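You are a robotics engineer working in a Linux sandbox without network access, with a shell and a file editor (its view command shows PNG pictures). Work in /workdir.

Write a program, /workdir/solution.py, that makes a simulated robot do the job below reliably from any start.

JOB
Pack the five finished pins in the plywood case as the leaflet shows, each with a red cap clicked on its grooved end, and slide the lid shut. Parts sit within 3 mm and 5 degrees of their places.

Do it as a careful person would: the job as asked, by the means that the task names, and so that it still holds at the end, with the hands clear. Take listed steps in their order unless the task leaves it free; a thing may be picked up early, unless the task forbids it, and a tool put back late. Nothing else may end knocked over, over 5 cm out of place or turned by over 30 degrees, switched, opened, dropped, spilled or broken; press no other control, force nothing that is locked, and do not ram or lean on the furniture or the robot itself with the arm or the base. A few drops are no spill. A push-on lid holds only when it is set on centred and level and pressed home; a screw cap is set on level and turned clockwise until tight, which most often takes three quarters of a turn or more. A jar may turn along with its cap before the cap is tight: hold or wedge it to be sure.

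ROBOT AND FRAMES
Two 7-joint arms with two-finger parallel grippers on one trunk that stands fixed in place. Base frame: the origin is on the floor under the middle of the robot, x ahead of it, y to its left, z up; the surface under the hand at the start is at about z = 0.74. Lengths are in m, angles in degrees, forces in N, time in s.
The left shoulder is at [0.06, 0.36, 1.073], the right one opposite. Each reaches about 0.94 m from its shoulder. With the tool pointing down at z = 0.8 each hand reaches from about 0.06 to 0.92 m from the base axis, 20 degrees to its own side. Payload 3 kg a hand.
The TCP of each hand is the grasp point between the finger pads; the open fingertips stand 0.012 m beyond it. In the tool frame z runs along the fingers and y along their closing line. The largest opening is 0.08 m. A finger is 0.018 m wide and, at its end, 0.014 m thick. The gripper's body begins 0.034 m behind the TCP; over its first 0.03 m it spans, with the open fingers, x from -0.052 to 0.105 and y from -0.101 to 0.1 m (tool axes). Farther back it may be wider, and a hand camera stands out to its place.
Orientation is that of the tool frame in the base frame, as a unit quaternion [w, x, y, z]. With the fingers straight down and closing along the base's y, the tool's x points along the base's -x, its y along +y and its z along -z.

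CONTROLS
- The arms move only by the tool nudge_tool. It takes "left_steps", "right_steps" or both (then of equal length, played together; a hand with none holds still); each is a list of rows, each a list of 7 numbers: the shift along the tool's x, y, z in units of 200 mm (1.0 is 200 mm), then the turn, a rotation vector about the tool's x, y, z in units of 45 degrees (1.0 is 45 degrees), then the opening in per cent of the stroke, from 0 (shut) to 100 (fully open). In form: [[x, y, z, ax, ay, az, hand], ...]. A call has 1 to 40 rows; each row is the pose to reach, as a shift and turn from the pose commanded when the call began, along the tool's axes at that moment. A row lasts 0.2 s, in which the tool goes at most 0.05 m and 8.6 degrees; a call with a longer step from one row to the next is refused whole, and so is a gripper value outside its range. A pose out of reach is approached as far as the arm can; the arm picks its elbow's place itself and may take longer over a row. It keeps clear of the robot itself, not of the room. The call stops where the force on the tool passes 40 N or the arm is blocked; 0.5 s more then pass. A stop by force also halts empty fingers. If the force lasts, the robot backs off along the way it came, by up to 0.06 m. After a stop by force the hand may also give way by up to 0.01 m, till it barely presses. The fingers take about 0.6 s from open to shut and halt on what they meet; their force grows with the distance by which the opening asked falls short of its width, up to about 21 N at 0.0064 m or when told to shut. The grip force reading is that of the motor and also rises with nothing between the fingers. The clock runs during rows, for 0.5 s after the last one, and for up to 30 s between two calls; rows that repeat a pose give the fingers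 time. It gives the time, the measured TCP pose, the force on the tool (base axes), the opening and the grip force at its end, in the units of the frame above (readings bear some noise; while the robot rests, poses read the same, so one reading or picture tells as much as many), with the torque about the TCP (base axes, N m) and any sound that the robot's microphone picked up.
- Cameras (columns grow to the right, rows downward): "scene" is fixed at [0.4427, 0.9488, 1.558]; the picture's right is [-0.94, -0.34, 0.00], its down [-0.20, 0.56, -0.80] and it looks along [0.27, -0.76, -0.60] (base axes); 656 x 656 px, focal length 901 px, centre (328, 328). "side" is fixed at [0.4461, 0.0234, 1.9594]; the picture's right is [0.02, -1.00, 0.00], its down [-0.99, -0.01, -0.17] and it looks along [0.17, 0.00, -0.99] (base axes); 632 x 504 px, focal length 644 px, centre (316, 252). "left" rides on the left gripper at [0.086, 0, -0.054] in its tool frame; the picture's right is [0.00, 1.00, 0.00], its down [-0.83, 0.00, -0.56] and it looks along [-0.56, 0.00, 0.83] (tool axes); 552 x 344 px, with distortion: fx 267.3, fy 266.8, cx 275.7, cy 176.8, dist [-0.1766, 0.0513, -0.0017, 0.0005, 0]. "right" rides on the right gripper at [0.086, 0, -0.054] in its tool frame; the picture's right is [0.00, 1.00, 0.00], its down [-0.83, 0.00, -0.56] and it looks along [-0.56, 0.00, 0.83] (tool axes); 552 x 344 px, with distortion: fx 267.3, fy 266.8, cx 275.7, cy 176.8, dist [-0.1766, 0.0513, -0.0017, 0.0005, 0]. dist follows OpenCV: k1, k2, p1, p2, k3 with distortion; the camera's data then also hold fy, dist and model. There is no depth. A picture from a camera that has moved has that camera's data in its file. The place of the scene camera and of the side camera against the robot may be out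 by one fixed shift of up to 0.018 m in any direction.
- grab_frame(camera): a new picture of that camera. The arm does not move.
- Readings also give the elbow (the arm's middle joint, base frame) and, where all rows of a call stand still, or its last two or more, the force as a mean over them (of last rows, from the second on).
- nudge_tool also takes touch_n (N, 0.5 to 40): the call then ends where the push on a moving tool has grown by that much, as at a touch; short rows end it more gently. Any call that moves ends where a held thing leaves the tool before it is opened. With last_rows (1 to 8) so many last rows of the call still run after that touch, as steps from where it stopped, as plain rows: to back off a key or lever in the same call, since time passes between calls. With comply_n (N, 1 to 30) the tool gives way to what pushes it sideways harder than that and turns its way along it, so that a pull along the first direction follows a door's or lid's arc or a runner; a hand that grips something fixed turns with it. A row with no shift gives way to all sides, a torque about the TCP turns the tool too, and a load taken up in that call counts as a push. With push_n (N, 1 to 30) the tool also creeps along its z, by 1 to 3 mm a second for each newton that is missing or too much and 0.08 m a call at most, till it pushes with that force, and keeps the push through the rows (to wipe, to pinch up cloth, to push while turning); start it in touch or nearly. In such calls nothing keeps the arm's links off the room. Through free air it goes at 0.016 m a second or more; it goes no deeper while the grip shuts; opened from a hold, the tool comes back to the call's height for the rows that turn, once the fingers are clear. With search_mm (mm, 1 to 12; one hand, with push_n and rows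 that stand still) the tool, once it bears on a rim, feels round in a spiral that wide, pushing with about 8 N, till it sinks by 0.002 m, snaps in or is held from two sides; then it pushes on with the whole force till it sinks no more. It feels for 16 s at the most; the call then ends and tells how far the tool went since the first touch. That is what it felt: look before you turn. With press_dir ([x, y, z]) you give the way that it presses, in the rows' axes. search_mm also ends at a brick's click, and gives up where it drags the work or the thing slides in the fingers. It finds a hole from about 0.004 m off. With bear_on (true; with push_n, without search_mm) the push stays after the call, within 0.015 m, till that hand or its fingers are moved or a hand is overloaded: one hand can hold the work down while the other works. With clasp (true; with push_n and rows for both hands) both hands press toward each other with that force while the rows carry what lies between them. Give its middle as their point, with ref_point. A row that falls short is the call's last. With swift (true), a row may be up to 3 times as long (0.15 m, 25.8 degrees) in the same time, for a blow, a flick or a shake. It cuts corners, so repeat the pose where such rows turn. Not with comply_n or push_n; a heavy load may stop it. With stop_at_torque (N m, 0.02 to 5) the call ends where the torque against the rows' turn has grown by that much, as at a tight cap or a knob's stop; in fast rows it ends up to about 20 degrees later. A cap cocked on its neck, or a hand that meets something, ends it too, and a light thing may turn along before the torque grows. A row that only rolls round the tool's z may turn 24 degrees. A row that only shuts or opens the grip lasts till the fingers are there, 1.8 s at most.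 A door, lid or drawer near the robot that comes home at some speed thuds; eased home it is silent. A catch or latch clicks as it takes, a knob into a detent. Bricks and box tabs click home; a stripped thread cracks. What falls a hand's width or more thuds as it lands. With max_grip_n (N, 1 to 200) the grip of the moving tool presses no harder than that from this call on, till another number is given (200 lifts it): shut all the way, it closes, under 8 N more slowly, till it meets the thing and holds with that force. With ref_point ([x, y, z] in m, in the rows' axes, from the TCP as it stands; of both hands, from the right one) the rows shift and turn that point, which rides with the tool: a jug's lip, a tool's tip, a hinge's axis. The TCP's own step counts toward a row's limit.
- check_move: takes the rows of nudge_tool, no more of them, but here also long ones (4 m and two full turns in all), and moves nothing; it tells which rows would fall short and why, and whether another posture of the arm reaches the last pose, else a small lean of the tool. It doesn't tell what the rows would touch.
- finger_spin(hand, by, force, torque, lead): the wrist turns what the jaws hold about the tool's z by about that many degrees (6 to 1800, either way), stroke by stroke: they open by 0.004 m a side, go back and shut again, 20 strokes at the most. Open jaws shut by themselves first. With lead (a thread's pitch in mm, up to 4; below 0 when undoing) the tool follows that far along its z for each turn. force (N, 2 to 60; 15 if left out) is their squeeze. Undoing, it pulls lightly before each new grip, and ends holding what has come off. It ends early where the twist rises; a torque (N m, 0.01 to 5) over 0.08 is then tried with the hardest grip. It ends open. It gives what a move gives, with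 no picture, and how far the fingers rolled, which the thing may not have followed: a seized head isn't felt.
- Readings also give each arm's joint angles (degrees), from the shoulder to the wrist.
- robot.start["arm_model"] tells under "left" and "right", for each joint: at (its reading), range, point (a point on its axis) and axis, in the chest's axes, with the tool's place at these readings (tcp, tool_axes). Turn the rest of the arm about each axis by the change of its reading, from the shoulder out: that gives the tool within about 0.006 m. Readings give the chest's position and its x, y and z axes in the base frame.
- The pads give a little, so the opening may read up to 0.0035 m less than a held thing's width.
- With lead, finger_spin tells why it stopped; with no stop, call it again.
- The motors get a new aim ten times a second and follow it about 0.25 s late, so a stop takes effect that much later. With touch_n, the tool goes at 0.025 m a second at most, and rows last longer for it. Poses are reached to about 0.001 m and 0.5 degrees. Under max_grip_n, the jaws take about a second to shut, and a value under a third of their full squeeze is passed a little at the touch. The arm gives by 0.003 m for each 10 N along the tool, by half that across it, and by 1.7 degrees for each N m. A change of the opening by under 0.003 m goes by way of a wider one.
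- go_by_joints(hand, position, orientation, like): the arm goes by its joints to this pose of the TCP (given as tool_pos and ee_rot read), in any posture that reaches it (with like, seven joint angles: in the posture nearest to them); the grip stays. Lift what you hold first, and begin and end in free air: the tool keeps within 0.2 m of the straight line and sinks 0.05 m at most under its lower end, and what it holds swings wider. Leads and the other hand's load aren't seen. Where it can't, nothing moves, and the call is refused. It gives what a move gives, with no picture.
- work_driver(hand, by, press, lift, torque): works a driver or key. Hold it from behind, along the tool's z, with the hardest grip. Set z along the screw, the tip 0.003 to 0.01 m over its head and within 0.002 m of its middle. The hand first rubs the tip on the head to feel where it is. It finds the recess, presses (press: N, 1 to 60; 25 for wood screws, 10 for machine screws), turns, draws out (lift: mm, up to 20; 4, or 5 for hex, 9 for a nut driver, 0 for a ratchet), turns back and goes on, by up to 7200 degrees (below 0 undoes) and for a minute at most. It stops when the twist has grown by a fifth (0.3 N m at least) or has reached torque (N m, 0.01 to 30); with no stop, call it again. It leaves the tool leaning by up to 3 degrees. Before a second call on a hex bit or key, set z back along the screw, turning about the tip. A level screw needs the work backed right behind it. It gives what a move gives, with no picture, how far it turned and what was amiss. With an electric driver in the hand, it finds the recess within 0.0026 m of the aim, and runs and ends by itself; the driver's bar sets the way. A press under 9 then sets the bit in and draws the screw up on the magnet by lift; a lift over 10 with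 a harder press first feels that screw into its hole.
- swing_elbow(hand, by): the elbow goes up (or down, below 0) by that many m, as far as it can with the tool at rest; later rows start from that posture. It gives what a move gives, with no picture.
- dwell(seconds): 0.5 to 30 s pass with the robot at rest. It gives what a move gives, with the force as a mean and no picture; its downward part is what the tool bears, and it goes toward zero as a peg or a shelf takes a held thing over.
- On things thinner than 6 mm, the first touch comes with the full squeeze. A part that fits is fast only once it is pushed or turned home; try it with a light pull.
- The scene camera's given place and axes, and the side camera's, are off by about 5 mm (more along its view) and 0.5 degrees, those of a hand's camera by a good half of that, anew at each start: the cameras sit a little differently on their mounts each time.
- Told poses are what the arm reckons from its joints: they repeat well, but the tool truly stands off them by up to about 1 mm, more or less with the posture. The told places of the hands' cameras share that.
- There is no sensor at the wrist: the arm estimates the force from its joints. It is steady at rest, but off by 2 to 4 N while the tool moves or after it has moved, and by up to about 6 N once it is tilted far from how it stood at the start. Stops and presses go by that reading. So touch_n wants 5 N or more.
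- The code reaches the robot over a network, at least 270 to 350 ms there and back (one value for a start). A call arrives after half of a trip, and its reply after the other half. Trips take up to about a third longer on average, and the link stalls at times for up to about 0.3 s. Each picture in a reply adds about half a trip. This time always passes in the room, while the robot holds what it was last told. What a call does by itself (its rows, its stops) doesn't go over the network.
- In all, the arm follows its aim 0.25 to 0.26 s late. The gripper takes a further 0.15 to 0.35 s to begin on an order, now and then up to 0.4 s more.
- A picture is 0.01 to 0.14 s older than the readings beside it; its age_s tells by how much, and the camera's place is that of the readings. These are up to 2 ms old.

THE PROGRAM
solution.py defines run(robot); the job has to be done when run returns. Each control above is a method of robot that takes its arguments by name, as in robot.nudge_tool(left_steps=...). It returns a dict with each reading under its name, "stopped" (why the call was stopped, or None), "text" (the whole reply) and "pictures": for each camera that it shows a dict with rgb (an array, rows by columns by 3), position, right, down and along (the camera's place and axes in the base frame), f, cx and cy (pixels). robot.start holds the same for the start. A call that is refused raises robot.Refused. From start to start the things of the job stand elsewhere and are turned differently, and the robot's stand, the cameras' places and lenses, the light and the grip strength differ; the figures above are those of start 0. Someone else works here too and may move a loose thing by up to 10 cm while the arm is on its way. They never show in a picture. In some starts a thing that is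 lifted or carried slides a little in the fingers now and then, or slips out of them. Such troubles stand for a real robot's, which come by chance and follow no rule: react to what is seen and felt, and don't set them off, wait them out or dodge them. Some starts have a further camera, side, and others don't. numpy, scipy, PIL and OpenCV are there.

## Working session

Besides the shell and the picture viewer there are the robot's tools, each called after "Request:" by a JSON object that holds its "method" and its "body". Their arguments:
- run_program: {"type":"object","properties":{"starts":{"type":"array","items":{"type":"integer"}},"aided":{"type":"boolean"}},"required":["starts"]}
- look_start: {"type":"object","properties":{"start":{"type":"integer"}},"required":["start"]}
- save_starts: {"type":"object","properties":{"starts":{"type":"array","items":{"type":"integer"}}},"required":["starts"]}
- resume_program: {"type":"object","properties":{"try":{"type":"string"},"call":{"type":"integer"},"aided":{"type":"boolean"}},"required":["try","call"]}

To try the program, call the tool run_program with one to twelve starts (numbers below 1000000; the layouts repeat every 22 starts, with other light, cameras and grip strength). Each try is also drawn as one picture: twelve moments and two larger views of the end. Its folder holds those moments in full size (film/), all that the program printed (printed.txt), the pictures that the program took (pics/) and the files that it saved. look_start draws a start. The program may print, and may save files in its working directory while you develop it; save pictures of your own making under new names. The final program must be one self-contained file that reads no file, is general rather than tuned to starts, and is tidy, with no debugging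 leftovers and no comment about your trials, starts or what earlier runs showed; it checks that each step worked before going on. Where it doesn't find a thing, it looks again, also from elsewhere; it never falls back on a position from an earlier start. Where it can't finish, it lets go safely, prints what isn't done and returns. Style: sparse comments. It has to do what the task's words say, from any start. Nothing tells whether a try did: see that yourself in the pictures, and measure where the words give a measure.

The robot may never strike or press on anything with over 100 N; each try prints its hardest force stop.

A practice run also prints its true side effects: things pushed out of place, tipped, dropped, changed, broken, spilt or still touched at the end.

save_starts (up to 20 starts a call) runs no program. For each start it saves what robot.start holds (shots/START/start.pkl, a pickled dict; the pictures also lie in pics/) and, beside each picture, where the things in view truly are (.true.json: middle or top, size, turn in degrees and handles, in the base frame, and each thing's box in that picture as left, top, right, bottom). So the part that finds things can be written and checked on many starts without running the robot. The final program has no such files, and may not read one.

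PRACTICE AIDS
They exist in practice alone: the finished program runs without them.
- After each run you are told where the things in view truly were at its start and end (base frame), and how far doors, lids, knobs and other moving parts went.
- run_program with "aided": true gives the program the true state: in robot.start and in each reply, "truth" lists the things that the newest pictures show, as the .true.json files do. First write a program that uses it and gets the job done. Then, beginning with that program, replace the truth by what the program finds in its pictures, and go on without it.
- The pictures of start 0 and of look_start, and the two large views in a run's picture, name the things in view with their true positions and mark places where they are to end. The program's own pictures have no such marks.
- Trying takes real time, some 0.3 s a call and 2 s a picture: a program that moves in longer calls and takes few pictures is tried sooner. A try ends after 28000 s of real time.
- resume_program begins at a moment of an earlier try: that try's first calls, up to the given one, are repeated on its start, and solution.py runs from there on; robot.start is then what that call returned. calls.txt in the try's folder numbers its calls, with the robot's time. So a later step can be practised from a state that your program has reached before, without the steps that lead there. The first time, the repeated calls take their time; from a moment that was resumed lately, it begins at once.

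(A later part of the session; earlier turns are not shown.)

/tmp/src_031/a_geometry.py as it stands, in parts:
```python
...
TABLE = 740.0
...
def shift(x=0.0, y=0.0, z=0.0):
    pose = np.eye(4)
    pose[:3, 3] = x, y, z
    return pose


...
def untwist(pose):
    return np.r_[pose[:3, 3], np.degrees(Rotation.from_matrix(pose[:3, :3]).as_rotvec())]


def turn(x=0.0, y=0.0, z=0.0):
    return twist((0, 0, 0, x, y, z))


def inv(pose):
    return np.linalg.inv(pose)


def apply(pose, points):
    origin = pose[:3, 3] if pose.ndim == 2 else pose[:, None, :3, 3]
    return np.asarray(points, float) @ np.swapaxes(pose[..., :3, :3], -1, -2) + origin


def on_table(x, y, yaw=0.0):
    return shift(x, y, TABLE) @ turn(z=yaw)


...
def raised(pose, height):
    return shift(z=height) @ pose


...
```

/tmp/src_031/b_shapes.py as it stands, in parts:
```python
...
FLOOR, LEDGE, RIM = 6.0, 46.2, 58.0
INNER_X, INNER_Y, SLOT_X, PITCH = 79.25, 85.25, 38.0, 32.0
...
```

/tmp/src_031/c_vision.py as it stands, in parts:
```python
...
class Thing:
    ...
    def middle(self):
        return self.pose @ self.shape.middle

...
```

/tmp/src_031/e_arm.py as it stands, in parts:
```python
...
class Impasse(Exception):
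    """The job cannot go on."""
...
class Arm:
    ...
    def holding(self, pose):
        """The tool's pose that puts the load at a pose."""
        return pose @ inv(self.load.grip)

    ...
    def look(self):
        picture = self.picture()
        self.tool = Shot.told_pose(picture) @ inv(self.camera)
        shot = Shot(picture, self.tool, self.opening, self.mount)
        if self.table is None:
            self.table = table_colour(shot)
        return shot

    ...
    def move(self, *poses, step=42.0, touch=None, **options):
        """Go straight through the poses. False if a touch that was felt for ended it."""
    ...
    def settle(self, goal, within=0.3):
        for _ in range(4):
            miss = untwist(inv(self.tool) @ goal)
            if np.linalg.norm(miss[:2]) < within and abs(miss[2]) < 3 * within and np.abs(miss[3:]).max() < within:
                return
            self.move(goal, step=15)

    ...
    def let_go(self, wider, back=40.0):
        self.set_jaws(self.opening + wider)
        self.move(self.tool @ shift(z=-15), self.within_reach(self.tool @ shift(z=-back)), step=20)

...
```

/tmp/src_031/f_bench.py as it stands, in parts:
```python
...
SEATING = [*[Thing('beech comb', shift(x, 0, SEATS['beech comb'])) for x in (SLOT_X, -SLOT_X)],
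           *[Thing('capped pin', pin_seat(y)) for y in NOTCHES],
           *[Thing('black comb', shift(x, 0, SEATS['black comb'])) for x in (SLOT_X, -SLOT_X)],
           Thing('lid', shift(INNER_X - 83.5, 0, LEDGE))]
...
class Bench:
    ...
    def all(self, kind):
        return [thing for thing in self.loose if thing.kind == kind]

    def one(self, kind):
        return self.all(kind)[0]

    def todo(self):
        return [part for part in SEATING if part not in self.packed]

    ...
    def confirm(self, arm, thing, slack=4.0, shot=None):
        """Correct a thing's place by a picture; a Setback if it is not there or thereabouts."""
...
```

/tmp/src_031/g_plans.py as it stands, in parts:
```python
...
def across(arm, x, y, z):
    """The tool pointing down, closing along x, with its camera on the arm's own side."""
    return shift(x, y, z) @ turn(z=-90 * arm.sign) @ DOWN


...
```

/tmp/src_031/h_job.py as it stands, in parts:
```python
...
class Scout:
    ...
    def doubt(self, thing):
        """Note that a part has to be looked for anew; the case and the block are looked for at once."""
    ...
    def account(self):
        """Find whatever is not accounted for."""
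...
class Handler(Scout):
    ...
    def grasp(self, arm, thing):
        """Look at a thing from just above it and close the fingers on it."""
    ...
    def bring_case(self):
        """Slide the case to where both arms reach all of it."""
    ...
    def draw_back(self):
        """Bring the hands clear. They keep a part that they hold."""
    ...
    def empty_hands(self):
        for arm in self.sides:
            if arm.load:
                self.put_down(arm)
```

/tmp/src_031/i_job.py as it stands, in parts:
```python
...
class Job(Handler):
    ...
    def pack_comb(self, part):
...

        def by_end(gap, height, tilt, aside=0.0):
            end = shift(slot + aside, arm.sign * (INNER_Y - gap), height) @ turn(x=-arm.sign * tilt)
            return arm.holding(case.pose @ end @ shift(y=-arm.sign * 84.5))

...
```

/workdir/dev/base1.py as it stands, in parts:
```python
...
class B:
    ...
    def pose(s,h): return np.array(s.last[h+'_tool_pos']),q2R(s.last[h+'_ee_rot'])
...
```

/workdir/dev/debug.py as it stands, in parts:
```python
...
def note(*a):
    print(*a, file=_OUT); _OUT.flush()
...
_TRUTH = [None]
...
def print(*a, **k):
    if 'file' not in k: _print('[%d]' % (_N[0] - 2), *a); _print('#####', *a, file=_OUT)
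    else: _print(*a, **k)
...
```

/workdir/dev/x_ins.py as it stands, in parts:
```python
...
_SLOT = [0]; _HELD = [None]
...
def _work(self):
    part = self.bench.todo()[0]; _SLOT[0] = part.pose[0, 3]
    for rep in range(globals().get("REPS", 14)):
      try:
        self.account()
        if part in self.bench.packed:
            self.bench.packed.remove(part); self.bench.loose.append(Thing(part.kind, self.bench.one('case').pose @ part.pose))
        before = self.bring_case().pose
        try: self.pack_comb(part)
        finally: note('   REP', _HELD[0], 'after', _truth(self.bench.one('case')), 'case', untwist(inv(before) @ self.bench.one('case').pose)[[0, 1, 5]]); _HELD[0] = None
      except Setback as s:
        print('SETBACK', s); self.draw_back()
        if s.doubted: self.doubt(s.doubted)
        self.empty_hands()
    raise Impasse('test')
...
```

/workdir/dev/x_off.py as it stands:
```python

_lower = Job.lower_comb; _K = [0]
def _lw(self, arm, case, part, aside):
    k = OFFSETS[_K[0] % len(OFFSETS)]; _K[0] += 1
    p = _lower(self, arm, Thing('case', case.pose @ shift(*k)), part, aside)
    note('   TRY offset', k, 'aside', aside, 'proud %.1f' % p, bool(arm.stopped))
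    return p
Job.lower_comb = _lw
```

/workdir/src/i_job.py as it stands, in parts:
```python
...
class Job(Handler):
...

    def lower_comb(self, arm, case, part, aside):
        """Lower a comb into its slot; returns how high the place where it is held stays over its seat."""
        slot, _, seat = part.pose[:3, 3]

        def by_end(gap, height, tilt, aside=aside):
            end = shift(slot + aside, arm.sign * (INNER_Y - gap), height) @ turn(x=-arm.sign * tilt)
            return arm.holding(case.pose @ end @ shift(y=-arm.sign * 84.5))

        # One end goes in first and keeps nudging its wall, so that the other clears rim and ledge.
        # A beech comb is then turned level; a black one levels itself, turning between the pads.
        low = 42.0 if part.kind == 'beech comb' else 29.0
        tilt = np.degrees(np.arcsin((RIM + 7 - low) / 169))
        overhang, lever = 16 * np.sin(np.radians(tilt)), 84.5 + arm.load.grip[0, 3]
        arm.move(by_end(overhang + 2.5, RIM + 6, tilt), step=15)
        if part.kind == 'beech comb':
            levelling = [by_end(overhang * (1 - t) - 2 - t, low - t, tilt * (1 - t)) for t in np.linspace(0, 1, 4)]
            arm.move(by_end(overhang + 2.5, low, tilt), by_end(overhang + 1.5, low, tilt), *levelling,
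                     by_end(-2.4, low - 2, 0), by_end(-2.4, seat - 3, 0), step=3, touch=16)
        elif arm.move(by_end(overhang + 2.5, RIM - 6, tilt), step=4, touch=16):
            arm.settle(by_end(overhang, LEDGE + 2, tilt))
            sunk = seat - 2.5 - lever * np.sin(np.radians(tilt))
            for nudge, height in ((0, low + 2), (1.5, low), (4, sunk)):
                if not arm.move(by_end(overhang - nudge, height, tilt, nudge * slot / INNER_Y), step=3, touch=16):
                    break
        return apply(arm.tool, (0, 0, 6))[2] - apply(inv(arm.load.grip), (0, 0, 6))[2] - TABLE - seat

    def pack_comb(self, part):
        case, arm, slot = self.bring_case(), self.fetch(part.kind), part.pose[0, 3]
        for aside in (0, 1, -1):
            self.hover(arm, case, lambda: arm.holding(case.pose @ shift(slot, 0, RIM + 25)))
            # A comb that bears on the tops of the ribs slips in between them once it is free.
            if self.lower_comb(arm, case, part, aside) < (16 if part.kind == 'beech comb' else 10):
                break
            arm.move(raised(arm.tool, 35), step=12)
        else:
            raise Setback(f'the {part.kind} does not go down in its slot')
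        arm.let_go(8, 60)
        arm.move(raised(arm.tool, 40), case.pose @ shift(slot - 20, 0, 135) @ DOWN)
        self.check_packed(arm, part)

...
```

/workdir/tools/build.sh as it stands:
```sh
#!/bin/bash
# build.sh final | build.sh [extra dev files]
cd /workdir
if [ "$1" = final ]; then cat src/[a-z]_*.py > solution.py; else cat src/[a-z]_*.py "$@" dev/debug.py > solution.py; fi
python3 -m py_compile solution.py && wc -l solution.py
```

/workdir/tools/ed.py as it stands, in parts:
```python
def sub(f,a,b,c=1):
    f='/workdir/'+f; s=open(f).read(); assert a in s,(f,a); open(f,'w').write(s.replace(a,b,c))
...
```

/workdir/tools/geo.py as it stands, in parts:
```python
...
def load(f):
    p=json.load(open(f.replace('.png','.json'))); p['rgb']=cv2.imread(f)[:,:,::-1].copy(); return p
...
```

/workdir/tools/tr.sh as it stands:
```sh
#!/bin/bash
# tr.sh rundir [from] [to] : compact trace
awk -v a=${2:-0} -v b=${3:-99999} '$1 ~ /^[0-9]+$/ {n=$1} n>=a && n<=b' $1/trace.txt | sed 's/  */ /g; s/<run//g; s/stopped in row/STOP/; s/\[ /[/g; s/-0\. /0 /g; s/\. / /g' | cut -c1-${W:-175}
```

```bash
cd /workdir && W=150 tools/tr.sh runs/034_start124 360 460 | grep -e lower_comb -e TRY -e check_load | grep -v LOOK | sed 's/(left hand).*//; s/<pack_comb//' | head -48
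```

```text
 fit check_load<hover black comb [668.5 34.6 84 0.5 -0.3 -25.5] d [-0.1 0.8 -0.8 0 0.6 0.1] 0.86 ERR [-1.5 -0.4 0.5] tilt 0/1 yaw -0.5
371 805.4 l lower_comb [676.8 48.2 96.7] yaw -115.1 [-11.5 5.5] w 11.2 F [-0.2 -1 0.6] q -2 48 32 92 -14 47 -84 
372 807.0 l lower_comb [674.4 48.3 84.5] yaw -115.1 [-11.5 5.5] w 11.2 F [-0.4 -0.5 1.5] q -2 49 32 93 -15 46 -84 
373 808.5 l settle<lower_comb [675.9 49.9 80.1] yaw -115.7 [-11.9 5.5] w 11.2 F [-1.1 -0.7 1.8] q -3 49 32 93 -15 45 -85 
374 810.0 l settle<lower_comb [675.8 50.6 80.7] yaw -115.1 [-11.5 5.5] w 11.2 F [-1.7 0.5 -0.9] q -2 49 32 93 -15 45 -84 
375 812.0 l lower_comb [676.2 49.8 62.9] yaw -115.6 [-11.6 5.9] w 11.2 F [-0.1 0.5 1.8] q -2 51 31 92 -16 45 -85 
376 813.1 l lower_comb [676.2 51.4 62 ] yaw -115.3 [-11.5 5.1] w 11.2 F [1.1 -2 1.9] q -2 51 31 92 -16 44 -85 
377 815.3 l lower_comb [675.8 51.8 51.1] yaw -115.6 [-11.3 5.2] w 11.2 F [-2.6 -5.2 16.5] q -1 52 30 92 -16 43 -85 
 TRY offset (0, -1.5) aside 0 proud 6.0 False
 fit check_load<hover black comb [668.8 37.4 83 1.5 -0.1 -25.6] d [2.1 0.8 -0.6 0.1 1.2 0.3] 0.84 ERR [-1.3 0.2 0.5] tilt 1/1 yaw -180.6
409 897.4 l lower_comb [676.2 49.5 97 ] yaw -114.3 [-12 5.4] w 11.2 F [0.5 -0.1 2.1] q -1 46 30 93 -11 46 -86 
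410 899.1 l lower_comb [674.3 50.5 85.1] yaw -114.8 [-12.5 5.9] w 11.2 F [-1.8 0.6 2.2] q -1 48 30 93 -11 45 -87 
411 900.6 l settle<lower_comb [675.4 51.8 81.3] yaw -114.3 [-12.5 5.4] w 11.2 F [-2 -1.4 1.2] q -1 48 29 94 -11 44 -86 
412 902.0 l settle<lower_comb [676 51.9 81.3] yaw -114.8 [-12.7 5.9] w 11.2 F [-3 -2.5 0.7] q -1 48 29 93 -11 45 -87 
413 903.5 l settle<lower_comb [675.4 52.5 81.4] yaw -114.4 [-12.1 5.4] w 11.2 F [-0.7 -3.9 2.7] q -1 48 29 93 -11 44 -86 
414 905.5 l lower_comb [675.7 51 67.7] yaw -114.7 [-11.7 5.3] w 11.2 F [-3.5 -6.1 8.6] q 0 49 28 93 -12 43 -86 
415 907.0 l lower_comb [676 51.8 67.4] yaw -114.8 [-12.5 5.2] w 11.2 F [-4.1 -9.1 16 ] q 0 49 29 93 -12 43 -87 
416 908.8 l lower_comb [677.4 53.2 66.5] yaw -114.5 [-12.9 5.5] w 11.2 F [1 2.4 1.1] q -1 50 29 93 -11 43 -87 STOP 4 
 TRY offset (0, 1.5) aside 0 proud 21.2 True
 fit check_load<hover black comb [667.9 36.9 81.6 7.7 -1.3 -24.4] d [0.2 0 -0.5 0.3 7.8 -0.2] 0.88 ERR [-1.6 0.8 1.1] tilt 8/8 yaw -180.4
420 916.1 l lower_comb [676 52.4 96.2] yaw -115.4 [-19.3 8.9] w 11.2 F [0.2 -1 0.3] q -6 49 35 93 -6 46 -93 
421 917.6 l lower_comb [675.1 51.6 84.3] yaw -115.4 [-19.2 8.8] w 11.2 F [-1.1 0.8 1.4] q -6 50 34 93 -6 45 -93 
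422 919.1 l settle<lower_comb [674.8 53.7 81.2] yaw -115.5 [-19.7 8.8] w 11.2 F [1.1 -0.6 1.3] q -6 50 34 93 -6 45 -93 
423 920.6 l settle<lower_comb [675.4 55.1 81 ] yaw -116.1 [-19.7 9.1] w 11.2 F [0.5 -0.1 1.6] q -7 50 34 93 -6 45 -94 
424 922.0 l settle<lower_comb [675.6 53.8 80.1] yaw -115.4 [-19.2 8.8] w 11.2 F [-0.6 0.3 0 ] q -6 50 34 93 -6 45 -93 
425 923.5 l settle<lower_comb [675.6 53.9 81 ] yaw -115.4 [-19.3 8.9] w 11.2 F [-0.8 -0.1 -0.2] q -6 50 34 93 -6 45 -93 
426 925.6 l lower_comb [673.9 53.2 63.6] yaw -115.7 [-19.6 8.4] w 11.2 F [-2.4 -3 2.3] q -6 52 34 93 -7 43 -94 
427 926.9 l lower_comb [674.7 55.9 62.5] yaw -115.9 [-19.5 8.8] w 11.2 F [-2 -5 3.2] q -6 52 34 93 -7 43 -94 
428 928.8 l lower_comb [675.1 56 59.9] yaw -115.4 [-19.1 8.7] w 11.2 F [-2.3 -4.1 2.7] q -6 52 33 93 -7 43 -93 STOP 5 
 TRY offset (-1.5, -1) aside 1 proud 15.2 True
 fit check_load<hover black comb [669.2 40.5 83.3 1.8 -0.8 -25.6] d [0.3 0 -0.2 -0.2 2 -0.1] 0.87 ERR [-0.9 1.2 0.8] tilt 2/2 yaw -180.6
432 935.9 l lower_comb [678.8 56.2 96.2] yaw -116.8 [-21.1 10.2] w 11.2 F [0 -0.6 1.8] q -8 50 36 92 -5 48 -95 
433 937.4 l lower_comb [677 55.9 84.8] yaw -116.8 [-21.1 10.2] w 11.2 F [-0.4 0.6 2 ] q -8 51 36 92 -6 46 -96 
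434 938.8 l settle<lower_comb [678 59.2 80.5] yaw -116.2 [-21.2 10.5] w 11.2 F [-2.2 0.7 1.2] q -8 52 36 92 -5 47 -96 
435 940.3 l settle<lower_comb [678 59 80.7] yaw -116.8 [-20.5 10.2] w 11.2 F [-1 -0.3 1.2] q -8 52 35 92 -6 47 -96 
436 941.7 l settle<lower_comb [678.1 58.3 80.4] yaw -116.8 [-21 10.1] w 11.2 F [0.7 0.8 0.2] q -8 52 36 92 -6 46 -96 
437 943.8 l lower_comb [679.1 58.2 63.4] yaw -116.3 [-21 10.] w 11.2 F [-0.6 -1.3 1.8] q -7 54 35 91 -6 45 -96 
438 944.9 l lower_comb [679.7 60.3 61.4] yaw -116.7 [-21 10.3] w 11.2 F [-0.2 -1.9 1 ] q -7 54 35 91 -6 45 -96 
439 947.2 l lower_comb [679.3 59.2 46.2] yaw -116.9 [-20.8 9.8] w 11.2 F [-2.4 -5.5 10 ] q -7 55 34 90 -7 44 -96 
 TRY offset (1.5, -1) aside -1 proud 1.7 False
 fit check_load<hover black comb [670.4 44.3 82.8 0.2 -0.3 -26.7] d [0 0.8 -0.4 -0.2 0.1 0.1] 0.85 ERR [-1.7 -0.8 1.3] tilt 0/0 yaw -179.7
453 974.5 l lower_comb [677.3 60.6 96.7] yaw -116.2 [-11.2 5.8] w 11.2 F [-0.8 -0.2 -0.3] q -2 46 30 94 -12 47 -88 
454 976.2 l lower_comb [674.8 60.4 84.2] yaw -116.7 [-11.1 5.8] w 11.2 F [-1.1 -0.7 2.2] q -2 47 30 94 -12 46 -88 
455 977.6 l settle<lower_comb [676.3 63.3 81.5] yaw -116.2 [-11.2 5.8] w 11.2 F [-1.2 -0.2 2 ] q -2 48 29 94 -12 45 -88 
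456 979.7 l lower_comb [674.8 60.5 64.8] yaw -116.9 [-10.9 5.7] w 11.2 F [-2.7 -5.1 4.3] q -1 49 29 93 -13 44 -88 
457 981.0 l lower_comb [676.6 64 63.2] yaw -116.5 [-11 5.6] w 11.2 F [-5.1 -5.5 3.7] q -1 49 29 93 -13 44 -88 
458 982.9 l lower_comb [677.8 65.2 60.7] yaw -116.4 [-10.9 5.1] w 11.2 F [-1.8 -3.1 3.8] q -1 50 28 93 -14 43 -88 STOP 5 
 TRY offset (-2.5, 0) aside 0 proud 15.2 True
```

```bash
cd /workdir && ./py - <<'EOF'
from ed import *
sub('src/i_job.py','def lower_comb(self, arm, case, part, aside):','def lower_comb(self, arm, case, part, inward):')
sub('src/i_job.py','def by_end(gap, height, tilt, aside=aside):','def by_end(gap, height, tilt, aside=0.0):')
sub('src/i_job.py','''        elif arm.move(by_end(overhang + 2.5, RIM - 6, tilt), step=4, touch=16):
            arm.settle(by_end(overhang, LEDGE + 2, tilt))
''','''        elif arm.move(by_end(overhang + 2.5, RIM - 6, tilt), step=4, touch=16):
            # The ribs' pointed tops guide an end in best from the side of the case's middle.
            arm.settle(by_end(overhang + 0.5, LEDGE + 2, tilt, -inward * np.sign(slot)))
''')
sub('src/i_job.py','((0, low + 2), (1.5, low), (4, sunk))','((-0.5, low + 2), (1.5, low), (4, sunk))')
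sub('src/i_job.py','for aside in (0, 1, -1):','for inward in (1.5, 3, 0):')
sub('src/i_job.py','self.lower_comb(arm, case, part, aside)','self.lower_comb(arm, case, part, inward)')
sub('dev/x_ins.py','''    part = self.bench.todo()[0]; _SLOT[0] = part.pose[0, 3]
    for rep in range(globals().get("REPS", 14)):
      try:
        self.account()
''','''    part = self.bench.todo()[0]; _SLOT[0] = part.pose[0, 3]
    for rep in range(globals().get("REPS", 14)):
      try:
        self.account()
        if rep == globals().get('SWAP_AT'): part = SEATING[7]; _SLOT[0] = part.pose[0, 3]
''')
EOF
cat > dev/x_cfg.py <<'EOF'

REPS = 10; SWAP_AT = 5
OFFSETS = [(0, 0), (-1.2, 0), (1.2, 0), (-0.8, -0.8), (0, 0.8)]
EOF
tools/build.sh dev/x_resume.py dev/x_cfg.py dev/x_ins.py dev/x_off.py
```

```text
2046 solution.py
```

Request:
{"method": "resume_program", "body": {"try": "031_start124", "call": 297, "aided": true}}

```text
start 124: the program ran to its end; ended at 1240 s after 294 calls; force stops 0; side effects: none; picture: runs/035_start124/film.png
truly, at the start (base frame, m): plywood case middle [0.781, -0.022, 0.769], turned -118.0 degrees; beech comb middle [0.782, -0.263, 0.75], turned -92.0 degrees; black comb middle [0.852, 0.252, 0.748], turned -89.0 degrees; beech comb middle [0.932, -0.261, 0.75], turned -77.0 degrees; black comb middle [0.907, 0.217, 0.748], turned -101.0 degrees; finished steel pin middle [0.7, 0.338, 0.823], turned -84.0 degrees; finished steel pin middle [0.705, 0.294, 0.823], turned -84.0 degrees; finished steel pin middle [0.71, 0.249, 0.823], turned -84.0 degrees; finished steel pin middle [0.715, 0.204, 0.823], turned -84.0 degrees; finished steel pin middle [0.72, 0.159, 0.823], turned -84.0 degrees; sliding plywood lid middle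 [0.657, -0.318, 0.752], turned -80.0 degrees; red end cap middle [0.678, 0.394, 0.749], turned -79.0 degrees; red end cap middle [0.563, 0.237, 0.749], turned -61.0 degrees; red end cap middle [0.55, 0.168, 0.749], turned -87.0 degrees; red end cap middle [0.627, 0.214, 0.749], turned -124.0 degrees; red end cap middle [0.626, 0.055, 0.749], turned -70.0 degrees
truly, at the end (base frame, m): plywood case middle [0.681, -0.028, 0.769], turned -105.0 degrees; beech comb middle [0.718, -0.038, 0.756], turned -105.0 degrees; black comb middle [0.718, -0.038, 0.775], turned -105.0 degrees; beech comb middle [0.645, -0.018, 0.756], turned 75.0 degrees; black comb middle [0.645, -0.018, 0.775], turned -105.0 degrees; finished steel pin middle [0.697, 0.034, 0.766], turned -105.0 degrees; finished steel pin middle [0.661, -0.089, 0.766], turned -105.0 degrees; finished steel pin middle [0.687, 0.003, 0.766], turned -105.0 degrees; finished steel pin middle [0.67, -0.058, 0.766], turned -105.0 degrees; finished steel pin middle [0.679, -0.028, 0.766], turned -105.0 degrees; sliding plywood lid middle [0.657, -0.318, 0.752], turned -80.0 degrees; red end cap middle [0.746, -0.045, 0.766], turned 75.0 degrees; red end cap middle [0.728, -0.107, 0.766], turned -105.0 degrees; red end cap middle [0.763, 0.016, 0.766], turned -105.0 degrees; red end cap middle [0.737, -0.076, 0.766], turned -105.0 degrees; red end cap middle [0.754, -0.014, 0.766], turned -105.0 degrees
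[429] SETBACK not all is in its place after the black comb was let go
[499] SETBACK the case is out of reach
[587] Not done, as test. Still to go in: 1 x lid.
```

```bash
cd /workdir; R=$(ls runs | tail -1); echo $R; W=200 tools/tr.sh runs/$R | grep -e TRY -e REP -e '###' | sed 's/np.float64//; s/array//g'
```

```text
035_start124
 TRY offset (0, 0) aside 1.5 proud 0.4 False
 REP (False, (46.7), [(([-38.1, 0.1, 36 ]), 1, 0.0)]) after [(([-38.1, 0.1, 35 ]), 0, 0.0)] case [-2.8 3.4 -0.1]
 TRY offset (-1.2, 0) aside 1.5 proud 0.3 False
 REP (False, (46.2), [(([-38.5, 1.1, 36 ]), 1, 0.0)]) after [(([-38.1, 0.1, 35 ]), 0, 0.0)] case [-3.1 3.7 -0.1]
 TRY offset (1.2, 0) aside 1.5 proud 0.4 False
 REP (False, (46.1), [(([-38.1, 0.1, 37 ]), 1, 0.0)]) after [(([-38.1, 0.1, 35 ]), 0, 0.0)] case [-0.7 3.2 -0.3]
 TRY offset (-0.8, -0.8) aside 1.5 proud 0.7 False
 REP (False, (46.2), [(([-38.5, 1.1, 37 ]), 2, 180.0)]) after [(([-39.4, 0.7, 35 ]), 0, 180.0)] case [-3.7 2.2 0.2]
 TRY offset (0, 0.8) aside 1.5 proud 1.3 False
 REP (False, (47.6), [(([-38.5, 0.4, 37 ]), 2, 0.0)]) after [(([-38.5, 0.4, 35 ]), 0, 0.0)] case [-3.6 4.2 -0.4]
 TRY offset (0, 0) aside 1.5 proud 6.4 True
 REP (True, (52.5), [(([36.8, -0.2, 43 ]), 6, 179.0)]) after [(([36.8, -0.2, 43 ]), 6, 179.0)] case [2.8 5.9 2.1]
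##### SETBACK not all is in its place after the black comb was let go
 TRY offset (-1.2, 0) aside 1.5 proud 14.9 True
 TRY offset (1.2, 0) aside 3 proud 1.2 False
 REP (False, (46.9), [(([37.9, 0.4, 37 ]), 2, -1.0)]) after [(([38.3, -0.6, 35 ]), 0, 0.0)] case [5.3 10.2 2.2]
 TRY offset (-0.8, -0.8) aside 1.5 proud 15.2 True
 REP None after [(([31.1, -9.3, 90 ]), 2, -2.0)] case [3.3 7 1.8]
##### SETBACK the case is out of reach
 TRY offset (0, 0.8) aside 1.5 proud 15.2 True
 TRY offset (0, 0) aside 3 proud 0.1 False
 REP (False, (48.5), [(([38.6, -0.4, 35 ]), 1, 0.0)]) after [(([38.6, -0.4, 35 ]), 0, 0.0)] case [1.6 13.4 1.9]
 TRY offset (-1.2, 0) aside 1.5 proud 15.2 True
 TRY offset (1.2, 0) aside 3 proud 5.9 True
 REP (True, (52.4), [(([38.3, -0.1, 43 ]), 6, 0.0)]) after [(([38.3, -0.1, 35 ]), 0, 0.0)] case [3.1 10.8 1.1]
##### Not done, as test Still to go in: 1 x lid.
```

```bash
cd /workdir && W=150 tools/tr.sh runs/035_start124 410 590 | grep -e lower_comb -e TRY -e 'hover<' -e '###' | grep -v LOOK | sed 's/(left hand).*//; s/<pack_comb//' | head -75
```

```text
 fit check_load<hover black comb [731.4 10.5 83.6 0 -0.2 -23.5] d [1 1 -0.1 0 0.3 -0.1] 0.79 ERR [-0.7 0.5 1.1] tilt 3/0 yaw -180.5
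 fit confirm<hover case [696.5 24.9 0 0 0 -23.7] d [-0.2 -0.3 0 0 0 -0.1] 0.92 ERR [-1.5 -0.1 0 ] tilt 0/0 yaw 0.3
416 895.2 l lower_comb [738.1 23.9 96.9] yaw -113.8 [-11.2 5.3] w 11.2 F [0.7 -1.2 0.5] q 4 59 30 69 -15 57 -84 
417 896.7 l lower_comb [736.8 24 85.8] yaw -113.8 [-11.6 5.2] w 11.2 F [0.7 -0.8 1.3] q 4 60 30 70 -15 56 -84 
418 898.2 l settle<lower_comb [736.1 26.1 81 ] yaw -113.4 [-11.5 4.7] w 11.2 F [-1.3 -0.5 0.6] q 4 60 29 71 -16 54 -84 
419 899.6 l settle<lower_comb [735.9 27 81.7] yaw -113.8 [-11.6 5.2] w 11.2 F [-1 -0.7 0.8] q 4 60 30 70 -15 55 -85 
420 901.1 l settle<lower_comb [735.9 27 81.8] yaw -113.8 [-11.6 5.2] w 11.2 F [-1.7 -0.4 0.5] q 4 60 30 70 -15 55 -85 
421 902.5 l settle<lower_comb [737 26.1 80.7] yaw -113.9 [-11.4 4.7] w 11.2 F [-0.6 -0.2 -1.3] q 4 60 29 71 -16 55 -84 
422 904.6 l lower_comb [735.7 24.2 65.1] yaw -113.9 [-11.9 5 ] w 11.2 F [-1.7 -3.5 3.9] q 4 62 29 70 -16 54 -85 
423 905.9 l lower_comb [739.6 28 62.8] yaw -113.6 [-11.3 5.1] w 11.2 F [-4.1 -2.9 3.1] q 5 62 29 69 -16 55 -85 
424 908.4 l lower_comb [743.1 31.5 52.2] yaw -113.4 [-11.1 4.8] w 11.2 F [-0.4 -1.3 1.6] q 5 64 28 68 -16 54 -85 STOP 7 
 TRY offset (0, 0) aside 1.5 proud 6.4 True
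##### SETBACK not all is in its place after the black comb was let go
 fit check_load<hover black comb [736.6 15.8 84 1.1 -0.1 -22 ] d [0.7 0.8 -0.3 0.2 1 0.2] 0.85 ERR [-1.4 -0.4 0.5] tilt 1/1 yaw -0.0
 fit confirm<hover case [701.9 29 0 0 0 -21.6] d [0.2 0 0 0 0 0 ] 0.92 ERR [-1.1 0 0 ] tilt 0/0 yaw -0.6
455 987.9 l lower_comb [743.1 30.3 96.7] yaw -111.1 [-12.4 4.9] w 11.2 F [-0.6 1 1 ] q 4 59 29 70 -14 56 -83 
456 989.4 l lower_comb [741.3 30.8 85.3] yaw -111.6 [-12.8 4.9] w 11.2 F [-1.1 -0.4 1.8] q 4 60 29 70 -14 55 -84 
457 990.8 l settle<lower_comb [740 32.8 80.8] yaw -111.6 [-12.3 4.4] w 11.2 F [1.3 -0.6 2.5] q 4 59 29 71 -14 54 -84 
458 992.3 l settle<lower_comb [740.8 32.7 81.2] yaw -111.0 [-12.2 4.8] w 11.2 F [-1.4 0.8 0.4] q 4 60 29 71 -14 54 -84 
459 993.9 l settle<lower_comb [740.8 32.6 81 ] yaw -111.5 [-12.2 4.9] w 11.2 F [-0.8 0.8 0.6] q 4 60 29 70 -14 55 -84 
460 995.4 l settle<lower_comb [740.6 33.7 81.2] yaw -111.7 [-12.7 4.4] w 11.2 F [-1.1 0.3 0.2] q 3 59 29 72 -14 53 -84 
461 997.4 l lower_comb [740.4 30.6 65.1] yaw -111.2 [-12.2 4.9] w 11.2 F [-1.1 -4.1 3.1] q 4 61 28 70 -14 54 -84 
462 998.7 l lower_comb [743.2 33.9 64.2] yaw -111.2 [-12.6 4.8] w 11.2 F [-1.9 -4.7 5.9] q 4 62 28 69 -14 53 -84 
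463 1000.7 l lower_comb [744.7 34 60.5] yaw -111.0 [-12.4 4.4] w 11.2 F [-2.6 -3 1.2] q 4 62 28 69 -14 53 -84 STOP 6 
 TRY offset (-1.2, 0) aside 1.5 proud 14.9 True
 fit check_load<hover black comb [736.3 16.2 82.4 2.2 -0.2 -20.9] d [0.2 0 0 0.1 2.1 -0.6] 0.84 ERR [-0.8 -0.1 0.9] tilt 3/2 yaw 0.1
 fit confirm<hover case [706.8 34.4 0 0 0 -20.1] d [2.6 6.8 0 0 0 1.5] 0.88 ERR [-1.2 0.4 0 ] tilt 0/0 yaw -0.1
 fit check_load<hover black comb [742.5 21 82.9 0.4 -0.4 -20.5] d [-0.5 0 -0.2 -0.1 0.5 0.1] 0.88 ERR [-1.6 0 0.4] tilt 0/1 yaw -0.5
 fit confirm<hover case [706.9 34.5 0 0 0 -20 ] d [0.1 0.1 0 0 0 0.1] 0.92 ERR [-1.1 0.5 0 ] tilt 0/0 yaw -0.0
469 1011.3 l lower_comb [749.7 36.4 96.4] yaw -110.2 [-14.9 5 ] w 11.2 F [0.5 0.3 -0.9] q 3 60 30 69 -12 56 -85 
470 1012.8 l lower_comb [749.1 36.5 85.5] yaw -110.1 [-14.9 5.6] w 11.2 F [1.1 -0.1 -0.2] q 3 61 30 68 -12 56 -85 
471 1014.2 l settle<lower_comb [745.7 39.6 81 ] yaw -110.2 [-15.3 5.5] w 11.2 F [-1.8 -0.1 1.6] q 2 60 30 70 -12 54 -85 
472 1015.7 l settle<lower_comb [746.6 39 80.3] yaw -110.6 [-14.9 5.2] w 11.2 F [-1.1 0 -0.9] q 2 60 30 70 -12 54 -86 
473 1017.1 l settle<lower_comb [746.3 39.8 81.3] yaw -110.1 [-15 5.6] w 11.2 F [-1.7 0.2 0.1] q 2 60 30 70 -12 54 -85 
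474 1019.2 l lower_comb [748.9 39 63.1] yaw -110.2 [-15.2 5.3] w 11.2 F [-1.3 -0.8 2.1] q 3 63 29 68 -12 53 -86 
475 1020.3 l lower_comb [749.6 39 61.7] yaw -110.6 [-14.8 5.6] w 11.2 F [-2.5 -2 1.9] q 3 63 29 68 -12 54 -86 
476 1022.5 l lower_comb [752.9 39.9 46.5] yaw -110.3 [-14.4 5.4] w 11.2 F [-3.5 -4.5 9 ] q 4 65 28 66 -12 54 -86 
 TRY offset (1.2, 0) aside 3 proud 1.2 False
 fit check_load<hover black comb [746.2 23.9 82.5 0.3 -0.3 -19.5] d [-0.1 1 0.1 0.1 0.5 0 ] 0.82 ERR [-0.8 -0.1 1 ] tilt 3/0 yaw -0.5
 fit confirm<hover case [709 37 0 0 0 -19.5] d [-1.3 -0.2 0 0 0 -0.1] 0.93 ERR [-1 1 0.] tilt 0/0 yaw -0.5
490 1050.2 l lower_comb [750 39.6 97.5] yaw -109.2 [-11.8 4.1] w 11.2 F [0 -0.5 -0.4] q 4 59 27 69 -13 56 -82 
491 1051.8 l lower_comb [747.5 39.8 84.7] yaw -109.7 [-11.7 4.3] w 11.2 F [0.3 1.3 1.4] q 4 59 27 70 -13 55 -83 
492 1053.3 l settle<lower_comb [748.7 42.4 81.9] yaw -109.7 [-12.2 4.2] w 11.2 F [0.6 -1 1 ] q 4 60 27 70 -13 54 -83 
493 1054.8 l settle<lower_comb [747.5 42.2 81.9] yaw -109.3 [-12.3 4.1] w 11.2 F [-1.1 -0.9 0.5] q 4 59 27 70 -13 54 -83 
494 1056.8 l lower_comb [747.1 39.4 64.2] yaw -109.3 [-12.3 4.1] w 11.2 F [-3.3 -2.8 4.9] q 5 61 27 69 -13 53 -83 
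495 1058.1 l lower_comb [750.9 42.9 63.2] yaw -109.6 [-11.6 4.3] w 11.2 F [-5.4 -5.6 4.8] q 5 62 27 68 -14 54 -83 
496 1060.1 l lower_comb [752.1 44.4 61.2] yaw -109.6 [-11.7 3.8] w 11.2 F [-1.3 -2.7 0.9] q 5 62 26 68 -14 53 -83 STOP 6 
 TRY offset (-0.8, -0.8) aside 1.5 proud 15.2 True
 fit check_load<hover black comb [743.2 25.1 82.8 1.6 -0.2 -19.4] d [0.3 -0.2 0.1 0 1.7 -0.4] 0.85 ERR [-0.9 0.9 1.3] tilt 2/2 yaw -0.4
 fit confirm<hover case [715.8 42.3 0 0 0 -17.6] d [4.6 7.3 0 0 0 1.9] 0.85 ERR [-1.2 0.3 0 ] tilt 0/0 yaw -0.6
##### SETBACK the case is out of reach
 fit check_load<hover black comb [704.4 -62 83.2 -2.5 0 -18.2] d [-0.6 0.8 1.5 0 -2.5 0.1] 0.79 ERR [-1.6 -0.6 1.7] tilt 2/2 yaw -0.2
 fit confirm<hover case [668.3 -48.6 0 0 0 -17.9] d [-0.9 0.1 0 0 0 0.1] 0.94 ERR [-0.7 0.4 0 ] tilt 0/0 yaw 0.1
526 1127.9 l lower_comb [710.9 -43.1 98.4] yaw -108.0 [-8.9 2.9] w 11.2 F [-0.5 0.1 2.8] q 11 60 30 69 -20 56 -70 
527 1129.4 l lower_comb [709.1 -43 86.9] yaw -107.5 [-9.4 3.2] w 11.2 F [-0.5 -0.4 0.5] q 10 60 30 69 -19 55 -70 
528 1130.8 l settle<lower_comb [708.2 -40.5 81.7] yaw -108.0 [-9.3 3 ] w 11.2 F [0 1 0.3] q 10 60 30 70 -20 54 -71 
529 1132.3 l settle<lower_comb [708.4 -40.3 82.9] yaw -108.0 [-9.3 3 ] w 11.2 F [-1.5 0.2 0.4] q 10 60 30 70 -20 54 -71 
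530 1134.5 l lower_comb [708.6 -43 65.4] yaw -107.5 [-9.6 2.9] w 11.2 F [-1.8 -2.6 3.3] q 11 62 29 69 -20 53 -70 
531 1135.8 l lower_comb [712.4 -37.3 64.9] yaw -108.0 [-9.3 3.2] w 11.2 F [-0.5 -0.8 3.3] q 10 62 29 68 -20 53 -71 
532 1137.6 l lower_comb [712.7 -37.7 62.6] yaw -107.8 [-9.4 3.1] w 11.2 F [-0.1 0.4 2.2] q 11 63 29 68 -20 53 -71 STOP 5 
 TRY offset (0, 0.8) aside 1.5 proud 15.2 True
 fit check_load<hover black comb [703.6 -59 81.4 3.2 -0.2 -17.5] d [0.2 0 0.3 0.1 3.3 -0.2] 0.88 ERR [-1.5 0.5 0.9] tilt 2/3 yaw -0.5
 fit confirm<hover case [671.7 -41.9 0 0 0 -16.9] d [1.1 7.5 0 0 0 1 ] 0.90 ERR [-1.3 1.1 0 ] tilt 0/0 yaw 0.1
 fit check_load<hover black comb [708.2 -52.8 82.9 -0.3 0.2 -17.2] d [0.3 0 0.4 0.2 -0.4 0 ] 0.86 ERR [-0.8 0.2 0.4] tilt 1/0 yaw -0.2
 fit confirm<hover case [671.7 -42.3 0 0 0 -16.9] d [0.2 -0.4 0 0 0 -0.1] 0.93 ERR [-1.3 0.7 0 ] tilt 0/0 yaw 0.1
538 1148.3 l lower_comb [713.3 -36.6 99.5] yaw -106.9 [-12.2 3.3] w 11.2 F [-1.2 -1.5 0.2] q 8 59 31 71 -17 53 -72 
539 1150.0 l lower_comb [712.1 -36.9 87.3] yaw -106.9 [-12.2 3.3] w 11.2 F [-0.7 0.1 2.6] q 8 60 31 71 -17 52 -72 
540 1151.5 l settle<lower_comb [710.2 -34.8 83 ] yaw -106.9 [-12.2 3.8] w 11.2 F [0.9 0 1.7] q 8 60 31 72 -17 52 -72 
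541 1152.9 l settle<lower_comb [710.2 -33.5 83.8] yaw -106.9 [-12.2 3.3] w 11.2 F [-2 0.7 0 ] q 8 59 30 72 -17 51 -72 
542 1154.3 l settle<lower_comb [710.2 -33.5 83.8] yaw -106.9 [-12.2 3.3] w 11.2 F [-1.7 0.8 0.4] q 8 59 30 72 -17 51 -72 
543 1155.8 l settle<lower_comb [709.7 -35 83.2] yaw -107.3 [-12.1 3.3] w 11.2 F [-1.1 1.4 -0.2] q 8 60 31 72 -18 52 -72 
544 1157.9 l lower_comb [711.7 -35 66.8] yaw -106.8 [-12.1 3.7] w 11.2 F [-0.4 -0.9 2.9] q 9 62 30 70 -18 51 -72 
545 1159.2 l lower_comb [713.8 -34 65.7] yaw -106.6 [-12 3.2] w 11.2 F [-3.8 -3.3 5.8] q 9 62 30 70 -18 51 -72 
546 1161.5 l lower_comb [717.1 -30.8 48.2] yaw -106.8 [-11.8 3.4] w 11.2 F [-4.7 0.4 11.9] q 9 64 29 68 -18 50 -73 
 TRY offset (0, 0) aside 3 proud 0.1 False
```

```bash
cd /workdir && cat > dev/x_var.py <<'EOF'

def _lowerB(self, arm, case, part, inward):
    slot, _, seat = part.pose[:3, 3]
    tilt, way = VARIANTS[_V[0]]
    overhang, lever = 16 * np.sin(np.radians(tilt)), 84.5 + arm.load.grip[0, 3]
    def by_end(nudge, height, aside=0.0):
        end = shift(slot * (1 + max(0, nudge) / INNER_Y) + aside, arm.sign * (INNER_Y - overhang + nudge), height) @ turn(x=-arm.sign * tilt)
        return arm.holding(case.pose @ end @ shift(y=-arm.sign * 84.5))
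    sunk = seat - 2.5 - lever * np.sin(np.radians(tilt))
    arm.move(by_end(-2.5, RIM + 6), step=15)
    arm.move(by_end(-2.5, RIM - 4), step=4, touch=16)
    arm.move(*[by_end(n, h or sunk) for n, h in way], step=3, touch=16)
    return apply(arm.tool, (0, 0, 6))[2] - apply(inv(arm.load.grip), (0, 0, 6))[2] - TABLE - seat
_V = [0]
Job.lower_comb = _lowerB
EOF
cat > dev/x_ins.py <<'EOF'

def _truth(case):
    T = _TRUTH[0]; c = [o for o in T if 'case' in o['name']][0]
    P = shift(*1000 * np.array(c['centre'][:2]), TABLE) @ turn(z=c['yaw'] + 90)
    return [(*apply(inv(P), 1000 * np.array(o['centre'])).round(1).tolist(), o['tilt'], round((o['yaw'] - c['yaw'] + 90) % 180 - 90)) for o in T if 'black' in o['name'] and abs(apply(inv(P), 1000 * np.array(o['centre']))[0] - _SLOT[0]) < 20]
_SLOT = [0]
_lower = Job.lower_comb
def _lw(self, arm, case, part, inward):
    p = _lower(self, arm, Thing('case', case.pose @ shift(*_OFF[0])), part, inward); st = bool(arm.stopped); arm.look()
    note('   TRY', _TAG[0], 'proud %.1f' % p, st, _truth(None)); _OFF[0] = (0, 0)
    return p
Job.lower_comb = _lw; _OFF = [(0, 0)]; _TAG = ['']
def _work(self):
    for place, k, v, off in TESTS:
      part = SEATING[k]; _SLOT[0] = part.pose[0, 3]; _OFF[0] = off; _TAG[0] = (k, v, off); globals().get('_V', [0])[0] = v
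      try:
        self.account(); case = self.bench.one('case')
        if place and not self.bench.all('black comb'):
            arm = self.right; self.grasp(arm, case); case.pose = on_table(*place); arm.move(raised(arm.holding(case.pose), 0.5), step=12)
            arm.let_go(20); arm.move(case.pose @ across(arm, -30, 0, 130)); self.bench.confirm(arm, case, 12); note('   PLACE', place)
        if self.bench.all('black comb'): part = [p for p in SEATING[7:9] if p not in self.bench.packed][0]; _SLOT[0] = part.pose[0, 3]; _TAG[0] = (SEATING.index(part), v, off)
        if part in self.bench.packed:
            self.bench.packed.remove(part); self.bench.loose.append(Thing(part.kind, self.bench.one('case').pose @ part.pose))
        before = self.bring_case().pose
        try: self.pack_comb(part)
        finally: note('   REP after', _truth(None), 'case', untwist(inv(before) @ self.bench.one('case').pose)[[0, 1, 5]])
      except Setback as s:
        print('SETBACK', s); self.draw_back()
        if s.doubted: self.doubt(s.doubted)
        self.empty_hands()
    raise Impasse('test')
Job.work = _work
EOF
cat > dev/x_cfg.py <<'EOF'

VARIANTS = [(7.5, [(-2, 47), (2, 43.5), (5, 30), (6, None)])]
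TESTS = [(None, 8, 0, (0, 0)), ((700, -40, -22), 7, 0, (0, 0)), (None, 8, 0, (-1, 0)), (None, 7, 0, (-1, -1)), (None, 8, 0, (1, -1)), (None, 7, 0, (1, 1)),
         ((670, -50, 8), 7, 0, (0, 0)), (None, 8, 0, (0, 0)), (None, 7, 0, (1, -1)), (None, 8, 0, (-1, 1))]
EOF
tools/build.sh dev/x_resume.py dev/x_cfg.py dev/x_var.py dev/x_ins.py
```

```text
2056 solution.py
```

Request:
{"method": "resume_program", "body": {"try": "031_start124", "call": 297, "aided": true}}

```text
start 124: the program ran to its end; ended at 1247 s after 276 calls; force stops 0; side effects: none; picture: runs/036_start124/film.png
truly, at the start (base frame, m): plywood case middle [0.781, -0.022, 0.769], turned -118.0 degrees; beech comb middle [0.782, -0.263, 0.75], turned -92.0 degrees; black comb middle [0.852, 0.252, 0.748], turned -89.0 degrees; beech comb middle [0.932, -0.261, 0.75], turned -77.0 degrees; black comb middle [0.907, 0.217, 0.748], turned -101.0 degrees; finished steel pin middle [0.7, 0.338, 0.823], turned -84.0 degrees; finished steel pin middle [0.705, 0.294, 0.823], turned -84.0 degrees; finished steel pin middle [0.71, 0.249, 0.823], turned -84.0 degrees; finished steel pin middle [0.715, 0.204, 0.823], turned -84.0 degrees; finished steel pin middle [0.72, 0.159, 0.823], turned -84.0 degrees; sliding plywood lid middle [0.657, -0.318, 0.752], turned -80.0 degrees; red end cap middle [0.678, 0.394, 0.749], turned -79.0 degrees; red end cap middle [0.563, 0.237, 0.749], turned -61.0 degrees; red end cap middle [0.55, 0.168, 0.749], turned -87.0 degrees; red end cap middle [0.627, 0.214, 0.749], turned -124.0 degrees; red end cap middle [0.626, 0.055, 0.749], turned -70.0 degrees
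truly, at the end (base frame, m): plywood case middle [0.659, -0.017, 0.769], turned -86.0 degrees; beech comb middle [0.697, -0.014, 0.756], turned -85.0 degrees; black comb middle [0.697, -0.014, 0.775], turned 95.0 degrees; beech comb middle [0.622, -0.02, 0.756], turned 95.0 degrees; black comb middle [0.561, 0.178, 0.748], turned -90.0 degrees; finished steel pin middle [0.652, 0.046, 0.766], turned -86.0 degrees; finished steel pin middle [0.662, -0.081, 0.766], turned -86.0 degrees; finished steel pin middle [0.654, 0.014, 0.766], turned -86.0 degrees; finished steel pin middle [0.659, -0.05, 0.766], turned -85.0 degrees; finished steel pin middle [0.657, -0.018, 0.766], turned -85.0 degrees; sliding plywood lid middle [0.657, -0.318, 0.752], turned -80.0 degrees; red end cap middle [0.726, -0.012, 0.766], turned 95.0 degrees; red end cap middle [0.731, -0.076, 0.766], turned -86.0 degrees; red end cap middle [0.721, 0.052, 0.766], turned -86.0 degrees; red end cap middle [0.728, -0.044, 0.766], turned -86.0 degrees; red end cap middle [0.723, 0.02, 0.766], turned -86.0 degrees
[393] SETBACK the black comb has shifted in the fingers
[404] SETBACK the fingers did not close on the black comb
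[563] SETBACK the black comb does not go down in its slot
[569] Not done, as test. Still to go in: 1 x black comb, 1 x lid.
```

```bash
cd /workdir; R=$(ls runs | tail -1); echo $R; W=200 tools/tr.sh runs/$R | grep -e TRY -e REP -e '###' -e PLACE | sed 's/np.float64//; s/array//g'
```

```text
036_start124
 TRY (8, 0, (0, 0)) proud 1.3 False [(-39.4, 0.7, 37.0, 2, 0)]
 REP after [(-39.0, -0.3, 35.0, 0, 0)] case [-2.6 3.9 0.1]
 PLACE (700, -40, -22)
 TRY (7, 0, (0, 0)) proud 6.1 True [(38.1, 0.5, 43.0, 6, 0)]
 REP after [(38.1, 0.5, 35.0, 0, 0)] case [0.3 4.3 0.8]
 TRY (8, 0, (-1, 0)) proud 15.9 True [(-42.0, 1.0, 51.0, 1, 0)]
 TRY (8, 0, (-1, 0)) proud 15.8 True [(-39.8, 0.2, 51.0, 2, 1)]
 REP after [(-38.1, -3.4, 90.0, 9, 0)] case [-1.2 4.2 -0.9]
##### SETBACK the black comb has shifted in the fingers
 REP after [] case [0 0 0.]
##### SETBACK the fingers did not close on the black comb
 TRY (8, 0, (1, -1)) proud 0.9 False [(-37.6, -0.5, 37.0, 2, 0)]
 REP after [(-37.6, -0.5, 35.0, 0, 0)] case [-1.8 3.5 -0.1]
 TRY (7, 0, (1, 1)) proud 0.8 False [(38.5, 0.3, 36.0, 1, 0)]
 REP after [(38.9, -0.6, 35.0, 0, 0)] case [1.5 6.7 0.2]
 PLACE (670, -50, 8)
 TRY (7, 0, (0, 0)) proud 2.1 False [(38.3, -0.3, 38.0, 2, 0)]
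 REP after [(38.3, -0.3, 35.0, 0, 0)] case [-0.4 5.2 0.8]
 TRY (8, 0, (0, 0)) proud 16.6 True [(-42.3, 0.9, 51.0, 1, 0)]
 TRY (8, 0, (0, 0)) proud 16.8 True [(-41.3, 0.0, 51.0, 1, 1)]
 TRY (8, 0, (0, 0)) proud 1.8 False [(-38.2, 0.7, 37.0, 2, 0)]
 REP after [(-38.3, -0.3, 35.0, 0, 0)] case [-4 12.6 -1.4]
 TRY (7, 0, (1, -1)) proud 5.9 True [(38.3, 0.3, 43.0, 6, 0)]
 REP after [(38.2, -0.7, 35.0, 0, 0)] case [0.5 3.4 0.2]
 TRY (8, 0, (-1, 1)) proud 16.4 True [(-42.3, 0.2, 52.0, 0, 0)]
 TRY (8, 0, (-1, 1)) proud 15.8 True [(-41.2, 0.3, 51.0, 0, 0)]
 TRY (8, 0, (-1, 1)) proud 10.0 True [(-39.1, 0.4, 43.0, 6, 1)]
 REP after [(-39.1, 0.4, 43.0, 6, 1)] case [-1.7 8.7 -1.6]
##### SETBACK the black comb does not go down in its slot
##### Not done, as test Still to go in: 1 x black comb, 1 x lid.
```

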